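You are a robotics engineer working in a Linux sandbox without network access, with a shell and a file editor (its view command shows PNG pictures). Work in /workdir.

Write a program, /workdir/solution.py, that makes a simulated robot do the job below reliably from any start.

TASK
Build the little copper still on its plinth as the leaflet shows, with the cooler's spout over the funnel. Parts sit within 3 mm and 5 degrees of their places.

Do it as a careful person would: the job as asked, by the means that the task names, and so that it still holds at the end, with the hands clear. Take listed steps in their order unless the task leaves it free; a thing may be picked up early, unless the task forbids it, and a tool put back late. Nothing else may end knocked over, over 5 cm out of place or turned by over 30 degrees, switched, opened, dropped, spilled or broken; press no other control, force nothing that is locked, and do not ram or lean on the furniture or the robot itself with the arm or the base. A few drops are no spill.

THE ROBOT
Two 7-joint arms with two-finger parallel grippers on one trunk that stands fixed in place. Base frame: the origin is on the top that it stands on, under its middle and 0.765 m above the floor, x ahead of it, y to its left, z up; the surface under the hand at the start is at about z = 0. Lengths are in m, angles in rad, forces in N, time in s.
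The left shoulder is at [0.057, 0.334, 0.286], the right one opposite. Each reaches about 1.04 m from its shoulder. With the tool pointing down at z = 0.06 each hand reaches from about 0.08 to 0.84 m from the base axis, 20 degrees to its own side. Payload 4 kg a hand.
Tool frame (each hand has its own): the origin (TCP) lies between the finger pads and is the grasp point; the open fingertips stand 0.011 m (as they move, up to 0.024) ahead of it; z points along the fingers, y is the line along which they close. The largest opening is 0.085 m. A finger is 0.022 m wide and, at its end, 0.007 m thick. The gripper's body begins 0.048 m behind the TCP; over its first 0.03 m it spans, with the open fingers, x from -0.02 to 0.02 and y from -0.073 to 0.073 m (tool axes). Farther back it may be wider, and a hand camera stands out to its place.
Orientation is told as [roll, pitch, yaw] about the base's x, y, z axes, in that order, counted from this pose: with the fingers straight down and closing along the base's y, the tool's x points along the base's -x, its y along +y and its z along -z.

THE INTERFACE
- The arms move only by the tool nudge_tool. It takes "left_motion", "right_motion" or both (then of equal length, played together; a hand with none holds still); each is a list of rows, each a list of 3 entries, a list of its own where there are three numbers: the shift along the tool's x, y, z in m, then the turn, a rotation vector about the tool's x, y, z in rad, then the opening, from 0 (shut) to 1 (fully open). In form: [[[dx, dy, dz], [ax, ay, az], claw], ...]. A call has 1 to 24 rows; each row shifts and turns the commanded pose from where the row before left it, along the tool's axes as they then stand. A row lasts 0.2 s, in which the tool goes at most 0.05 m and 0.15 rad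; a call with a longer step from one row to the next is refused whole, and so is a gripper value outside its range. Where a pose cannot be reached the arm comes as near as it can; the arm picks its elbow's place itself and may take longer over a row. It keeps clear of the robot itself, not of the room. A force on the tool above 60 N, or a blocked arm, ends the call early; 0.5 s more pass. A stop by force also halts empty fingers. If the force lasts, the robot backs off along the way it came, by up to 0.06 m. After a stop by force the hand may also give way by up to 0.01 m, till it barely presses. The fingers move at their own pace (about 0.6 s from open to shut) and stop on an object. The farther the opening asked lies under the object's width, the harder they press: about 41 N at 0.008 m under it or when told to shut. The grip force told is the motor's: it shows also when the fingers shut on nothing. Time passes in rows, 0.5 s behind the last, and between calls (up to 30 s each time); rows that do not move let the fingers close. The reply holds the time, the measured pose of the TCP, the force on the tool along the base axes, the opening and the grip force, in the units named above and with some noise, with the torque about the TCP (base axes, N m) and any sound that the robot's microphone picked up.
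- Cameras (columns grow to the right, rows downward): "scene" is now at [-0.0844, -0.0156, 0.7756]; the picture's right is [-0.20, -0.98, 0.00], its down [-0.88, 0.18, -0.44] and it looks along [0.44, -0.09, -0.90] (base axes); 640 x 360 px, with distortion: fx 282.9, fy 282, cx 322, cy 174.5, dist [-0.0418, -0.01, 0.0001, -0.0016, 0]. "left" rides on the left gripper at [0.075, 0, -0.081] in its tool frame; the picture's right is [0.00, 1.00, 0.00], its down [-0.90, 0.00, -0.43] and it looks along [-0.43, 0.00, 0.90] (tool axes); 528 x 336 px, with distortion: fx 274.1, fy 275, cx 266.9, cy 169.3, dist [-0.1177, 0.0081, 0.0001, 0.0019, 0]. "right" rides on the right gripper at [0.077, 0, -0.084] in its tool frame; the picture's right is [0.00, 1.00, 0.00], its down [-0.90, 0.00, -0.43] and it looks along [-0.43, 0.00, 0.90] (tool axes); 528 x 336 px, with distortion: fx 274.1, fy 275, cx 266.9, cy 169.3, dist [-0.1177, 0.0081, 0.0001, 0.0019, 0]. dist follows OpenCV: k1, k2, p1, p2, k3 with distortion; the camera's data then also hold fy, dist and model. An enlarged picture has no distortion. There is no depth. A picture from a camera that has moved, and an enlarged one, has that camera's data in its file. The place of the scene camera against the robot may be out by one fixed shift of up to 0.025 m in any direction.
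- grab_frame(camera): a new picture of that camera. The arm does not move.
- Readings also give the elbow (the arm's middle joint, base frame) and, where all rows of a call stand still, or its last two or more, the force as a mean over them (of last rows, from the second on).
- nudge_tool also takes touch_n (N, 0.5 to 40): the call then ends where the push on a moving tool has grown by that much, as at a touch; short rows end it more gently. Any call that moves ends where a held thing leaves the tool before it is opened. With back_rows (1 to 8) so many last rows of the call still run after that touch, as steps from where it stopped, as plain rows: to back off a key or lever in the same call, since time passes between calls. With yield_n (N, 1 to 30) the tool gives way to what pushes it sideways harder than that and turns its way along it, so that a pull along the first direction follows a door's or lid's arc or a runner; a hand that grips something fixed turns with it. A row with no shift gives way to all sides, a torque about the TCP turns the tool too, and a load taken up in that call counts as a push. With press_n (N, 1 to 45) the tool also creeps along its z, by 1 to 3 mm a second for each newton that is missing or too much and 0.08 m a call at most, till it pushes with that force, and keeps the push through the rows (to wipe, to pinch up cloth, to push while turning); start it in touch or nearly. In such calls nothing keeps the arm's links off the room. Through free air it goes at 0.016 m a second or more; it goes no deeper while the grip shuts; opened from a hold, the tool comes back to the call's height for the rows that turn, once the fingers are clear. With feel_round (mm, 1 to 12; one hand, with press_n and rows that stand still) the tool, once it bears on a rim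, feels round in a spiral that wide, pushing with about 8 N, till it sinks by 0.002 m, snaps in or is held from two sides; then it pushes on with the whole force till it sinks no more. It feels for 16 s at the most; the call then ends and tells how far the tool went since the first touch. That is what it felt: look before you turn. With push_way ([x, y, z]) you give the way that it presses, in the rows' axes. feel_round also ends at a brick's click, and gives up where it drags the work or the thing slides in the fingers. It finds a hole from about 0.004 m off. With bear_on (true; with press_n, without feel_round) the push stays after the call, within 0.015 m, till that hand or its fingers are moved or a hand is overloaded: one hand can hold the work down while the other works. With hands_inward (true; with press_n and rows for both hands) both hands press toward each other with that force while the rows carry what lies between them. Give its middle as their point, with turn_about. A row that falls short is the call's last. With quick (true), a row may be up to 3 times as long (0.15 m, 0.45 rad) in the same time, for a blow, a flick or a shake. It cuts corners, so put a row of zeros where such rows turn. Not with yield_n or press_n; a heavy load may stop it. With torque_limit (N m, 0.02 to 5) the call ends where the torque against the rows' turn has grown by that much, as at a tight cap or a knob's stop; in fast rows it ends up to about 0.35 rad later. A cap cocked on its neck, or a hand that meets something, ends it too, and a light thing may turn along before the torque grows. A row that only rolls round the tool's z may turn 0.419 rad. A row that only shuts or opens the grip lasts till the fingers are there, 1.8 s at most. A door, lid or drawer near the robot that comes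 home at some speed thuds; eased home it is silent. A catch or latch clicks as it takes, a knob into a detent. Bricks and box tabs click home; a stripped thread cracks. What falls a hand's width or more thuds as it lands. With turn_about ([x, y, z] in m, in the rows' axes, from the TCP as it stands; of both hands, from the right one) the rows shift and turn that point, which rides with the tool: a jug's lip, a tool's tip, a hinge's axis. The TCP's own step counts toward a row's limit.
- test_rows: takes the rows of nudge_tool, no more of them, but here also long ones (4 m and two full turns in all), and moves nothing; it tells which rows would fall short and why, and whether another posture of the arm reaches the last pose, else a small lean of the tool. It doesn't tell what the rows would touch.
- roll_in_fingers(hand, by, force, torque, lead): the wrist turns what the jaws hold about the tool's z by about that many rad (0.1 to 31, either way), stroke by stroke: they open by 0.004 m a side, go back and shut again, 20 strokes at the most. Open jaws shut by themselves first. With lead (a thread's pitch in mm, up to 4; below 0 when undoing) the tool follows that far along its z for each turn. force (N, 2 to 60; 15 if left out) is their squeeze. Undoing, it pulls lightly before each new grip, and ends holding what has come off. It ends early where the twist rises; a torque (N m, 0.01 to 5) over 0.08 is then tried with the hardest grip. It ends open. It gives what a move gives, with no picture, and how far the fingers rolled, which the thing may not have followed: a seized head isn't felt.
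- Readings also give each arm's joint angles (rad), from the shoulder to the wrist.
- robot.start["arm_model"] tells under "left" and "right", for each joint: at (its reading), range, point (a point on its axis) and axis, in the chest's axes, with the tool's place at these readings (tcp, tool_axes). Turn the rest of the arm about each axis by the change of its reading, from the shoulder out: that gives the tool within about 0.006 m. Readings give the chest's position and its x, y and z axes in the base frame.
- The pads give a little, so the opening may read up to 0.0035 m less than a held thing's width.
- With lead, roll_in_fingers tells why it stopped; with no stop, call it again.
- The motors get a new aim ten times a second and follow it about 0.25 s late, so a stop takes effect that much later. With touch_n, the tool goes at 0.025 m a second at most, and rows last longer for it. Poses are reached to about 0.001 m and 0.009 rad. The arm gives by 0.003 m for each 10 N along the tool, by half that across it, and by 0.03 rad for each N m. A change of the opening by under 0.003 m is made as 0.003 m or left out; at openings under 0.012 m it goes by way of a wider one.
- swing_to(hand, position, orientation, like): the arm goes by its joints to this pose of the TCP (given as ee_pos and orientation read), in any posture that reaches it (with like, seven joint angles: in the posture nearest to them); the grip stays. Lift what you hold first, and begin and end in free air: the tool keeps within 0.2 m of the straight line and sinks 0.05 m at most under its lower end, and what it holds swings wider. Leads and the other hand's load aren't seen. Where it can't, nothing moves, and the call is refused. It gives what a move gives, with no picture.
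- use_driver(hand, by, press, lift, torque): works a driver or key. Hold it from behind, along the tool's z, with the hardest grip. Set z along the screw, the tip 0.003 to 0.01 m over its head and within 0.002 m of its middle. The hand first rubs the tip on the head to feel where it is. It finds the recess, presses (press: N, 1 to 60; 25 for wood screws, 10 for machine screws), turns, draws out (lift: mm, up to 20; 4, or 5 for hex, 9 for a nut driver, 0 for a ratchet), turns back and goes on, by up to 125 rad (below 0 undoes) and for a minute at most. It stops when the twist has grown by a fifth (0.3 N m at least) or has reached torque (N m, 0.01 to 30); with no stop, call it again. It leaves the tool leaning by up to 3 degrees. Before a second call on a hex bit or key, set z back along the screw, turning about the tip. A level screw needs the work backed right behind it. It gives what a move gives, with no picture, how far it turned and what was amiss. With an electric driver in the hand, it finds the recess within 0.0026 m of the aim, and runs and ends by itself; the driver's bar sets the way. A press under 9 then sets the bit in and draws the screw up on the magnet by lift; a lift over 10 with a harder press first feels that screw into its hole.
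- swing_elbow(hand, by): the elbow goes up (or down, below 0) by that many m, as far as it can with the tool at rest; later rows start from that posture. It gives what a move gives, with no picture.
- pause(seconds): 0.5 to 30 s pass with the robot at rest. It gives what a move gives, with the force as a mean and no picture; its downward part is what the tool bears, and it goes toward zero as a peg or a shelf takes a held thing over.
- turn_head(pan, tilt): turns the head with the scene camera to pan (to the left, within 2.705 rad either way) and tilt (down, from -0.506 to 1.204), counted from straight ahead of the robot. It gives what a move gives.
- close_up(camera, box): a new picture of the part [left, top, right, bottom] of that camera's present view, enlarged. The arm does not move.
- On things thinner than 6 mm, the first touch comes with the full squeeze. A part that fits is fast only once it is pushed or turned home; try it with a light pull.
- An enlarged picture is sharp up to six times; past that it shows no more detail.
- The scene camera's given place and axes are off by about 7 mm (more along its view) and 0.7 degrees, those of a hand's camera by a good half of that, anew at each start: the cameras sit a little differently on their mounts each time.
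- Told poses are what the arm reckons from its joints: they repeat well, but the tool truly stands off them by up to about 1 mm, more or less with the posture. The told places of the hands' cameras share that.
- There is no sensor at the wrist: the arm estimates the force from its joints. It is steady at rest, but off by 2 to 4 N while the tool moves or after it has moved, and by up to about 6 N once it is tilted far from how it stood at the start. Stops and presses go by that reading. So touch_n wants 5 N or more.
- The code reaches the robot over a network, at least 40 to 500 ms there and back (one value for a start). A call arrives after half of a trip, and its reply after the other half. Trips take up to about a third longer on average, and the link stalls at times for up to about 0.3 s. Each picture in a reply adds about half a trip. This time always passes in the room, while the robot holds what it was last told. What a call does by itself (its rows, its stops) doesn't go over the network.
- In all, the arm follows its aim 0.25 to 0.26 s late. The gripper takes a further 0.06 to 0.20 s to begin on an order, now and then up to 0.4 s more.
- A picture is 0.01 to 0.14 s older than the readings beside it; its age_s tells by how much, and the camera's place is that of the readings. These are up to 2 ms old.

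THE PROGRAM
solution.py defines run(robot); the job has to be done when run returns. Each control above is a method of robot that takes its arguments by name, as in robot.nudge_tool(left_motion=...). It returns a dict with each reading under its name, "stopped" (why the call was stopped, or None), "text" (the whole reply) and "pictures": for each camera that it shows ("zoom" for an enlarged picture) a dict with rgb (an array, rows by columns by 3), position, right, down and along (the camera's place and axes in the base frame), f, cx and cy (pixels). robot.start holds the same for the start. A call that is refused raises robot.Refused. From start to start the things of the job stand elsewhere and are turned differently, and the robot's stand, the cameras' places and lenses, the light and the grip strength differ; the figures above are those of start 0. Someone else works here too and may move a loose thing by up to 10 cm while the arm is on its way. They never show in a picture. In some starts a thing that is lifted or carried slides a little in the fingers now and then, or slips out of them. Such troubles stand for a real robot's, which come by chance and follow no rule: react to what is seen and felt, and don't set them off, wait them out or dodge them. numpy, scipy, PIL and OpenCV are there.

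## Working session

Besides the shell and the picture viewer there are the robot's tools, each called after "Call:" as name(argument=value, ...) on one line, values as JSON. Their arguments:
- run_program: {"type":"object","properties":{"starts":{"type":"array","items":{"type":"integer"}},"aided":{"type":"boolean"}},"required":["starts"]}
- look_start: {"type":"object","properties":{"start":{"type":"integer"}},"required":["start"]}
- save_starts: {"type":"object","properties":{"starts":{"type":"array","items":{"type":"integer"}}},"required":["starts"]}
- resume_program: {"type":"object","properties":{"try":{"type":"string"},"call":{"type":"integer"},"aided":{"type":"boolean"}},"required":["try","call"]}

Start 0 reads:
time: 0.0
left_ee_pos: [0.4664, 0.2795, 0.3117]
left_orientation: [0.0, -0.002, 0.0]
left_ft_force: [0.0, 0.0, 0.0]
left_torque: [0.0, 0.0, 0.0]
left_width: 0.0853
left_grip_force: 0.0
left_joint angles: [-0.653, 0.489, -1.206, 1.531, 0.459, 1.436, 2.567]
left_elbow: [0.207, 0.454, 0.6601]
right_ee_pos: [0.436, -0.1474, 0.2691]
right_orientation: [0.0, 0.0, -0.002]
right_ft_force: [0.0, 0.0, 0.0]
right_torque: [0.0, 0.0, 0.0]
right_width: 0.0853
right_grip_force: 0.1
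right_joint angles: [-0.012, 0.367, -0.642, 1.613, 0.229, 1.237, 2.466]
right_elbow: [0.207, -0.338, 0.68]
chest position: [-0.0001, -0.0, 0.2858]
chest axes: [[1.0, 0.0, 0.0], [0.0, 1.0, 0.0], [0.0, 0.0, 1.0]]
head pan, tilt: [-0.202, 1.11]
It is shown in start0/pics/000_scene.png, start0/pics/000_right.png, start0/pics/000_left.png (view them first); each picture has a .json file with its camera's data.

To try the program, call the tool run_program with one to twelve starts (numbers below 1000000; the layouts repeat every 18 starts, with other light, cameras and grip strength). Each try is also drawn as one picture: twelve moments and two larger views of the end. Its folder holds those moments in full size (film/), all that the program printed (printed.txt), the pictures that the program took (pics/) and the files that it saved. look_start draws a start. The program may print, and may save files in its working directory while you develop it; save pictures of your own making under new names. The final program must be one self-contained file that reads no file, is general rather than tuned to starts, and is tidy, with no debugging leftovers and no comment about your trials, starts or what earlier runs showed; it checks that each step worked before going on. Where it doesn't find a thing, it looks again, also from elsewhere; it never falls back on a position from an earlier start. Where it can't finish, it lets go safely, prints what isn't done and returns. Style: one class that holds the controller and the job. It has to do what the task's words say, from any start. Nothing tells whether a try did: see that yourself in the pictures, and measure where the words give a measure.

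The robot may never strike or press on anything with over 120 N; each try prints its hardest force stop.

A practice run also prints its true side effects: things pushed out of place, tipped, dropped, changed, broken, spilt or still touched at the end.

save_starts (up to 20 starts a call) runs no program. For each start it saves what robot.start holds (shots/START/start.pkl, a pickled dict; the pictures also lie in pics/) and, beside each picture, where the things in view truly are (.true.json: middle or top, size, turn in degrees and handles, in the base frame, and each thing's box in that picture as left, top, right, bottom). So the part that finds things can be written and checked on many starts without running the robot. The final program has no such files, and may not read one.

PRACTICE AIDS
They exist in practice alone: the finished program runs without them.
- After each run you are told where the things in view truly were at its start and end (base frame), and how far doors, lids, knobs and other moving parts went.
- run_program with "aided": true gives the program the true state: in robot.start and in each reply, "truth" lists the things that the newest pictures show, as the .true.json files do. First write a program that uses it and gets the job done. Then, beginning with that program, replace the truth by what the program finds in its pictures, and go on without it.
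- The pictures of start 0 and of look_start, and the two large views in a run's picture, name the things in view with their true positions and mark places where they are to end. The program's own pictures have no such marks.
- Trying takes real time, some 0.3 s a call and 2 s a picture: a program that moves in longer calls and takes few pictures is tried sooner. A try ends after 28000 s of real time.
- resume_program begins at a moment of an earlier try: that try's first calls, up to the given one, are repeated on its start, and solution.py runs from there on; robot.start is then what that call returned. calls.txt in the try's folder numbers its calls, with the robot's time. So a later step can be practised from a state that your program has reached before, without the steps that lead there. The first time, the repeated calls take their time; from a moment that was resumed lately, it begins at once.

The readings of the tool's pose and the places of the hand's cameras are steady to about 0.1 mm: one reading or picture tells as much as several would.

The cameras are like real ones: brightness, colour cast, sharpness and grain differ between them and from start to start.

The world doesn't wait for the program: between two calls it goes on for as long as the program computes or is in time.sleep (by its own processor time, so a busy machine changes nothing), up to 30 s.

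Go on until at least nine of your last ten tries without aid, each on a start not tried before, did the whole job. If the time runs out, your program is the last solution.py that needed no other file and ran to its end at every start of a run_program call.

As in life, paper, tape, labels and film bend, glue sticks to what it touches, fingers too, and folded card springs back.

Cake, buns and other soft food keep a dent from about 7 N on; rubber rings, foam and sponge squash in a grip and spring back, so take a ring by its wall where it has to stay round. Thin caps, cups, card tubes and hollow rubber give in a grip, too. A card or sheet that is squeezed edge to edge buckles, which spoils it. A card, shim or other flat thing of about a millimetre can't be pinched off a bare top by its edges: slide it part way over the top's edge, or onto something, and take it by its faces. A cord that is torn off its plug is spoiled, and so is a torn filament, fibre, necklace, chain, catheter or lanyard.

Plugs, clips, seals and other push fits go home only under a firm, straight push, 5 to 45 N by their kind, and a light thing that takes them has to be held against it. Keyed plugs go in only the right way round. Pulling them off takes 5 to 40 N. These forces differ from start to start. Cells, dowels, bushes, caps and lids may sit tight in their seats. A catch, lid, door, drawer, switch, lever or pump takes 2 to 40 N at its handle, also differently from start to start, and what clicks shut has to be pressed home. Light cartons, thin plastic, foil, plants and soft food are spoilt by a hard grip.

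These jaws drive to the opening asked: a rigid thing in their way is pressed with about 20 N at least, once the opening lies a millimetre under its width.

```bash
cd /workdir; ls -laR . | head -50; cat start0/pics/*.json; nproc; free -g; python3 -V; pip list 2>/dev/null
```

```text
.:
total 16
drwxr-xr-x  4 agent agent 4096 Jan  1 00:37 .
drwxr-xr-x 22 root  root  4096 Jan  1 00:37 ..
drwxr-xr-x  2 agent agent 4096 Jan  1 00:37 pics
drwxr-xr-x  3 agent agent 4096 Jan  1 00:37 start0

./pics:
total 8
drwxr-xr-x 2 agent agent 4096 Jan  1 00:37 .
drwxr-xr-x 4 agent agent 4096 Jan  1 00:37 ..

./start0:
total 12
drwxr-xr-x 3 agent agent 4096 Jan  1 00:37 .
drwxr-xr-x 4 agent agent 4096 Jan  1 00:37 ..
drwxr-xr-x 2 agent agent 4096 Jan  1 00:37 pics

./start0/pics:
total 1000
drwxr-xr-x 2 agent agent   4096 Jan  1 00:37 .
drwxr-xr-x 3 agent agent   4096 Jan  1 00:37 ..
-rw-r--r-- 1 agent agent    275 Jan  1  1970 000_left.json
-rw-r--r-- 1 agent agent 288762 Jan  1  1970 000_left.png
-rw-r--r-- 1 agent agent    270 Jan  1  1970 000_right.json
-rw-r--r-- 1 agent agent 289167 Jan  1  1970 000_right.png
-rw-r--r-- 1 agent agent    279 Jan  1  1970 000_scene.json
-rw-r--r-- 1 agent agent 420295 Jan  1  1970 000_scene.png
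{"position": [0.3904, 0.2794, 0.3924], "right": [0.0007, 1.0, -0.0012], "down": [0.9029, -0.0001, 0.4299], "along": [0.4299, -0.0014, -0.9029], "f": 274.1, "cx": 266.9, "cy": 169.3, "fy": 275.0, "dist": [-0.1177, 0.0081, 0.0001, 0.0019, 0], "model": "radial", "age_s": 0.034}{"position": [0.3586, -0.1484, 0.3531], "right": [0.0024, 1.0, 0.0], "down": [0.9029, -0.0022, 0.4299], "along": [0.4299, -0.001, -0.9029], "f": 274.1, "cx": 266.9, "cy": 169.3, "fy": 275.0, "dist": [-0.1177, 0.0081, 0.0001, 0.0019, 0], "model": "radial", "age_s": 0.03}{"position": [-0.0844, -0.0156, 0.7756], "right": [-0.2015, -0.9795, 0.0], "down": [-0.8775, 0.1805, -0.4442], "along": [0.4351, -0.0895, -0.8959], "f": 282.9, "cx": 322.0, "cy": 174.5, "fy": 282.0, "dist": [-0.0418, -0.01, 0.0001, -0.0016, 0], "model": "radial", "age_s": 0.051}2
               total        used        free      shared  buff/cache   available
Mem:               3           0           3           0           0           3
Swap:              0           0           0
Python 3.13.15
```

View /workdir/start0/pics/000_scene.png

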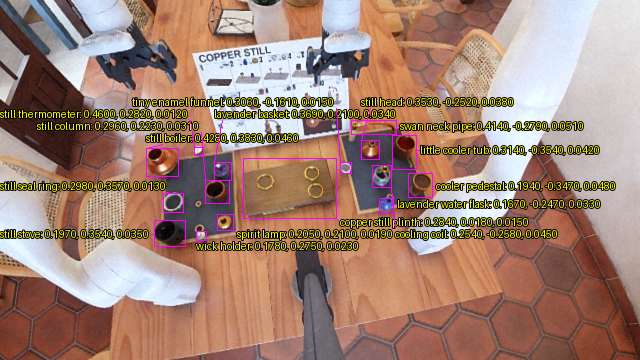

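View /workdir/start0/pics/000_right.png

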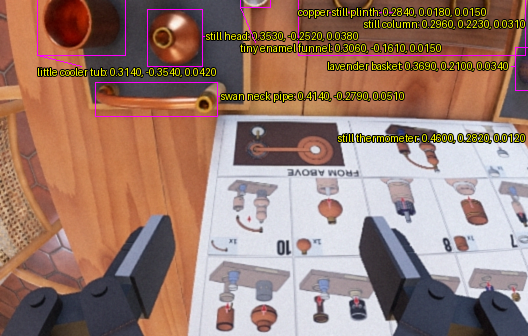

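View /workdir/start0/pics/000_left.png

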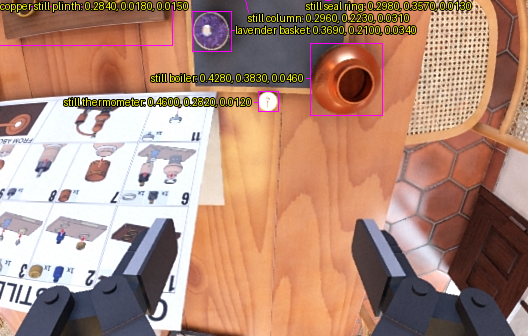

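Call:
save_starts(starts=[0,1,2,3,4,5,6,7,8,9,10,11,12,13,14,15,16,17])

```text
shots/0: start.pkl, pics/000_scene.true.json, pics/000_right.true.json, pics/000_left.true.json
shots/1: start.pkl, pics/000_scene.true.json, pics/000_right.true.json, pics/000_left.true.json
shots/2: start.pkl, pics/000_scene.true.json, pics/000_right.true.json, pics/000_left.true.json
shots/3: start.pkl, pics/000_scene.true.json, pics/000_right.true.json, pics/000_left.true.json
shots/4: start.pkl, pics/000_scene.true.json, pics/000_right.true.json, pics/000_left.true.json
shots/5: start.pkl, pics/000_scene.true.json, pics/000_right.true.json, pics/000_left.true.json
shots/6: start.pkl, pics/000_scene.true.json, pics/000_right.true.json, pics/000_left.true.json
shots/7: start.pkl, pics/000_scene.true.json, pics/000_right.true.json, pics/000_left.true.json
shots/8: start.pkl, pics/000_scene.true.json, pics/000_right.true.json, pics/000_left.true.json
shots/9: start.pkl, pics/000_scene.true.json, pics/000_right.true.json, pics/000_left.true.json
shots/10: start.pkl, pics/000_scene.true.json, pics/000_right.true.json, pics/000_left.true.json
shots/11: start.pkl, pics/000_scene.true.json, pics/000_right.true.json, pics/000_left.true.json
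shots/12: start.pkl, pics/000_scene.true.json, pics/000_right.true.json, pics/000_left.true.json
shots/13: start.pkl, pics/000_scene.true.json, pics/000_right.true.json, pics/000_left.true.json
shots/14: start.pkl, pics/000_scene.true.json, pics/000_right.true.json, pics/000_left.true.json
shots/15: start.pkl, pics/000_scene.true.json, pics/000_right.true.json, pics/000_left.true.json
shots/16: start.pkl, pics/000_scene.true.json, pics/000_right.true.json, pics/000_left.true.json
shots/17: start.pkl, pics/000_scene.true.json, pics/000_right.true.json, pics/000_left.true.json
```

```bash
cd /workdir; ls shots/0 shots/0/pics; cat shots/0/pics/000_scene.true.json; python3 -c "
import pickle
d=pickle.load(open('shots/0/start.pkl','rb'))
for k,v in d.items():
    if k=='pictures':
        for c,p in v.items(): print(c,{a:(b if a!='rgb' else b.shape) for a,b in p.items()})
    else: print(k,v)
"
```

```text
shots/0:
pics
start.pkl

shots/0/pics:
000_left.json
000_left.png
000_left.true.json
000_right.json
000_right.png
000_right.true.json
000_scene.json
000_scene.png
000_scene.true.json
{"time_s": 0.0, "things": [{"name": "copper still plinth", "centre": [0.284, 0.018, 0.015], "size": [0.26, 0.14, 0.029], "yaw": -90.0, "tilt": 0, "foot_top_z": [0.0, 0.029], "box": [243, 158, 336, 218]}, {"name": "spirit lamp", "centre": [0.205, 0.21, 0.019], "size": [0.04, 0.04, 0.022], "yaw": -91.0, "tilt": 0, "foot_top_z": [0.008, 0.03], "box": [217, 214, 233, 230]}, {"name": "wick holder", "centre": [0.178, 0.275, 0.023], "size": [0.024, 0.024, 0.029], "yaw": -150.0, "tilt": 0, "foot_top_z": [0.008, 0.037], "box": [196, 231, 206, 240]}, {"name": "still stove", "centre": [0.197, 0.354, 0.035], "size": [0.058, 0.058, 0.053], "yaw": -48.0, "tilt": 0, "foot_top_z": [0.008, 0.061], "box": [154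, 220, 185, 246]}, {"name": "still boiler", "centre": [0.428, 0.383, 0.046], "size": [0.09, 0.09, 0.075], "yaw": -51.0, "tilt": 0, "foot_top_z": [0.008, 0.083], "box": [146, 148, 178, 176]}, {"name": "still seal ring", "centre": [0.298, 0.357, 0.013], "size": [0.056, 0.056, 0.009], "yaw": -91.0, "tilt": 0, "foot_top_z": [0.008, 0.017], "box": [163, 193, 183, 212]}, {"name": "still column", "centre": [0.296, 0.223, 0.031], "size": [0.054, 0.054, 0.046], "yaw": 93.0, "tilt": 0, "foot_top_z": [0.008, 0.054], "box": [205, 180, 229, 203]}, {"name": "lavender basket", "centre": [0.369, 0.21, 0.034], "size": [0.045, 0.045, 0.051], "yaw": 48.0, "tilt": 0, "foot_top_z": [0.008, 0.059], "box": [214, 162, 231, 180]}, {"name": "still head", "centre": [0.353, -0.252, 0.038], "size": [0.058, 0.058, 0.059], "yaw": -97.0, "tilt": 0, "foot_top_z": [0.008, 0.067], "box": [361, 140, 379, 159]}, {"name": "lavender water flask", "centre": [0.167, -0.247, 0.033], "size": [0.036, 0.036, 0.05], "yaw": 78.0, "tilt": 0, "foot_top_z": [0.008, 0.058], "box": [379, 198, 393, 213]}, {"name": "tiny enamel funnel", "centre": [0.306, -0.161, 0.015], "size": [0.032, 0.032, 0.029], "yaw": 137.0, "tilt": 0, "foot_top_z": [0.0, 0.029], "box": [340, 162, 351, 173]}, {"name": "cooler pedestal", "centre": [0.194, -0.347, 0.048], "size": [0.052, 0.052, 0.08], "yaw": -91.0, "tilt": 0, "foot_top_z": [0.008, 0.088], "box": [408, 173, 432, 197]}, {"name": "little cooler tub", "centre": [0.314, -0.354, 0.042], "size": [0.058, 0.09, 0.067], "yaw": -76.0, "tilt": 0, "foot_top_z": [0.008, 0.075], "box": [392, 135, 416, 169]}, {"name": "cooling coil", "centre": [0.254, -0.258, 0.045], "size": [0.05, 0.05, 0.074], "yaw": 172.0, "tilt": 0, "foot_top_z": [0.008, 0.082], "box": [372, 165, 391, 187]}, {"name": "swan neck pipe",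 "centre": [0.414, -0.279, 0.051], "size": [0.157, 0.017, 0.086], "yaw": -91.0, "tilt": 0, "foot_top_z": [0.008, 0.094], "box": [351, 120, 396, 134]}, {"name": "still thermometer", "centre": [0.46, 0.282, 0.012], "size": [0.026, 0.026, 0.023], "yaw": -93.0, "tilt": 0, "foot_top_z": [0.0, 0.023], "box": [194, 147, 203, 155]}]}stopped None
text time: 0.0
left_ee_pos: [0.4664, 0.2795, 0.3117]
left_orientation: [0.0, -0.002, 0.0]
left_ft_force: [0.0, 0.0, 0.0]
left_torque: [0.0, 0.0, 0.0]
left_width: 0.0853
left_grip_force: 0.0
left_joint angles: [-0.653, 0.489, -1.206, 1.531, 0.459, 1.436, 2.567]
left_elbow: [0.207, 0.454, 0.6601]
right_ee_pos: [0.436, -0.1474, 0.2691]
right_orientation: [0.0, 0.0, -0.002]
right_ft_force: [0.0, 0.0, 0.0]
right_torque: [0.0, 0.0, 0.0]
right_width: 0.0853
right_grip_force: 0.1
right_joint angles: [-0.012, 0.367, -0.642, 1.613, 0.229, 1.237, 2.466]
right_elbow: [0.207, -0.338, 0.68]
chest position: [-0.0001, -0.0, 0.2858]
chest axes: [[1.0, 0.0, 0.0], [0.0, 1.0, 0.0], [0.0, 0.0, 1.0]]
head pan, tilt: [-0.202, 1.11]
time 0.0
left_ee_pos [0.4664, 0.2795, 0.3117]
left_orientation [0.0, -0.002, 0.0]
left_ft_force [0.0, 0.0, 0.0]
left_torque [0.0, 0.0, 0.0]
left_width 0.0853
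left_grip_force 0.0
left_joint angles [-0.653, 0.489, -1.206, 1.531, 0.459, 1.436, 2.567]
left_elbow [0.207, 0.454, 0.6601]
right_ee_pos [0.436, -0.1474, 0.2691]
right_orientation [0.0, 0.0, -0.002]
right_ft_force [0.0, 0.0, 0.0]
right_torque [0.0, 0.0, 0.0]
right_width 0.0853
right_grip_force 0.1
right_joint angles [-0.012, 0.367, -0.642, 1.613, 0.229, 1.237, 2.466]
right_elbow [0.207, -0.338, 0.68]
chest position [-0.0001, -0.0, 0.2858]
chest axes [[1.0, 0.0, 0.0], [0.0, 1.0, 0.0], [0.0, 0.0, 1.0]]
head pan, tilt [-0.202, 1.11]
scene {'position': array([-0.0844, -0.0156,  0.7756]), 'right': array([-0.2015, -0.9795,  0.    ]), 'down': array([-0.8775,  0.1805, -0.4442]), 'along': array([ 0.4351, -0.0895, -0.8959]), 'f': 282.9, 'cx': 322.0, 'cy': 174.5, 'fy': 282.0, 'dist': array([-0.0418, -0.01  ,  0.0001, -0.0016,  0.    ]), 'model': 'radial', 'age_s': 0.051, 'rgb': (360, 640, 3)}
right {'position': array([ 0.3586, -0.1484,  0.3531]), 'right': array([0.0024, 1.    , 0.    ]), 'down': array([ 0.9029, -0.0022,  0.4299]), 'along': array([ 0.4299, -0.001 , -0.9029]), 'f': 274.1, 'cx': 266.9, 'cy': 169.3, 'fy': 275.0, 'dist': array([-1.177e-01,  8.100e-03,  1.000e-04,  1.900e-03,  0.000e+00]), 'model': 'radial', 'age_s': 0.03, 'rgb': (336, 528, 3)}
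left {'position': array([0.3904, 0.2794, 0.3924]), 'right': array([ 7.0e-04,  1.0e+00, -1.2e-03]), 'down': array([ 9.029e-01, -1.000e-04,  4.299e-01]), 'along': array([ 0.4299, -0.0014, -0.9029]), 'f': 274.1, 'cx': 266.9, 'cy': 169.3, 'fy': 275.0, 'dist': array([-1.177e-01,  8.100e-03,  1.000e-04,  1.900e-03,  0.000e+00]), 'model': 'radial', 'age_s': 0.034, 'rgb': (336, 528, 3)}
arm_model {'left': {'at': [-0.65258, 0.48922, -1.20567, 1.52996, 0.45902, 1.4371, 2.56668], 'range': [[-3.05433, 3.05433], [-2.19911, 2.19911], [-3.05433, 3.05433], [0.03491, 2.53073], [-3.05433, 3.05433], [-2.04204, 2.04204], [-3.05433, 3.05433]], 'point': [[0.06, 0.33, -0.1283], [0.0567, 0.3343, 0.0], [0.1314, 0.3994, 0.1857], [0.2072, 0.4544, 0.3742], [0.3778, 0.3372, 0.3496], [0.4659, 0.28, 0.3357], [0.466, 0.2797, 0.1682]], 'axis': [[0.0, 0.0, -1.0], [-0.6073, 0.7945, 0.0], [0.3733, 0.2854, 0.8827], [0.4382, 0.7844, -0.4389], [0.8322, -0.5386, -0.1316], [0.5433, 0.8395, 0.0002], [0.0015, -0.0007, -1.0]], 'slides': [False, False, False, False, False, False, False], 'tcp': [0.4663, 0.2796, 0.0262], 'tool_axes': [[-1.0, -0.0005, -0.0015], [-0.0005, 1.0, -0.0007], [0.0015, -0.0007, -1.0]]}, 'right': {'at': [-0.01187, 0.36669, -0.64263, 1.61338, 0.22951, 1.23726, 2.46632], 'range': [[-3.05433, 3.05433], [-2.19911, 2.19911], [-3.05433, 3.05433], [0.03491, 2.53073], [-3.05433, 3.05433], [-2.04204, 2.04204], [-3.05433, 3.05433]], 'point': [[0.06, -0.33, -0.1283], [0.0599, -0.3354, 0.0], [0.1353, -0.3426, 0.1964], [0.2072, -0.3384, 0.3942], [0.3576, -0.2103, 0.3275], [0.4357, -0.1476, 0.2929], [0.4358, -0.1474, 0.1255]], 'axis': [[0.0, 0.0, 1.0], [0.0119, 0.9999, 0.0], [-0.3585, 0.0043, -0.9335], [-0.5499, 0.8071, 0.2149], [-0.7384, -0.5901, 0.3265], [-0.6243, 0.7812, -0.0001], [-0.0009, -0.0006, 1.0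]], 'slides': [False, False, False, False, False, False, False], 'tcp': [0.4359, -0.1473, -0.0166], 'tool_axes': [[-1.0, 0.001, -0.0009], [0.001, 1.0, 0.0006], [0.0009, 0.0006, -1.0]]}}
```

```bash
cd /workdir; python3 -c "
import cv2, numpy as np
ims=[cv2.imread(f'shots/{i}/pics/000_scene.png') for i in range(18)]
for k in range(3):
    a=ims[6*k:6*k+6]
    cv2.imwrite(f'/tmp/m{k}.png',np.vstack([np.hstack(a[0:2]),np.hstack(a[2:4]),np.hstack(a[4:6])]))
"
```

```text
(no output)
```

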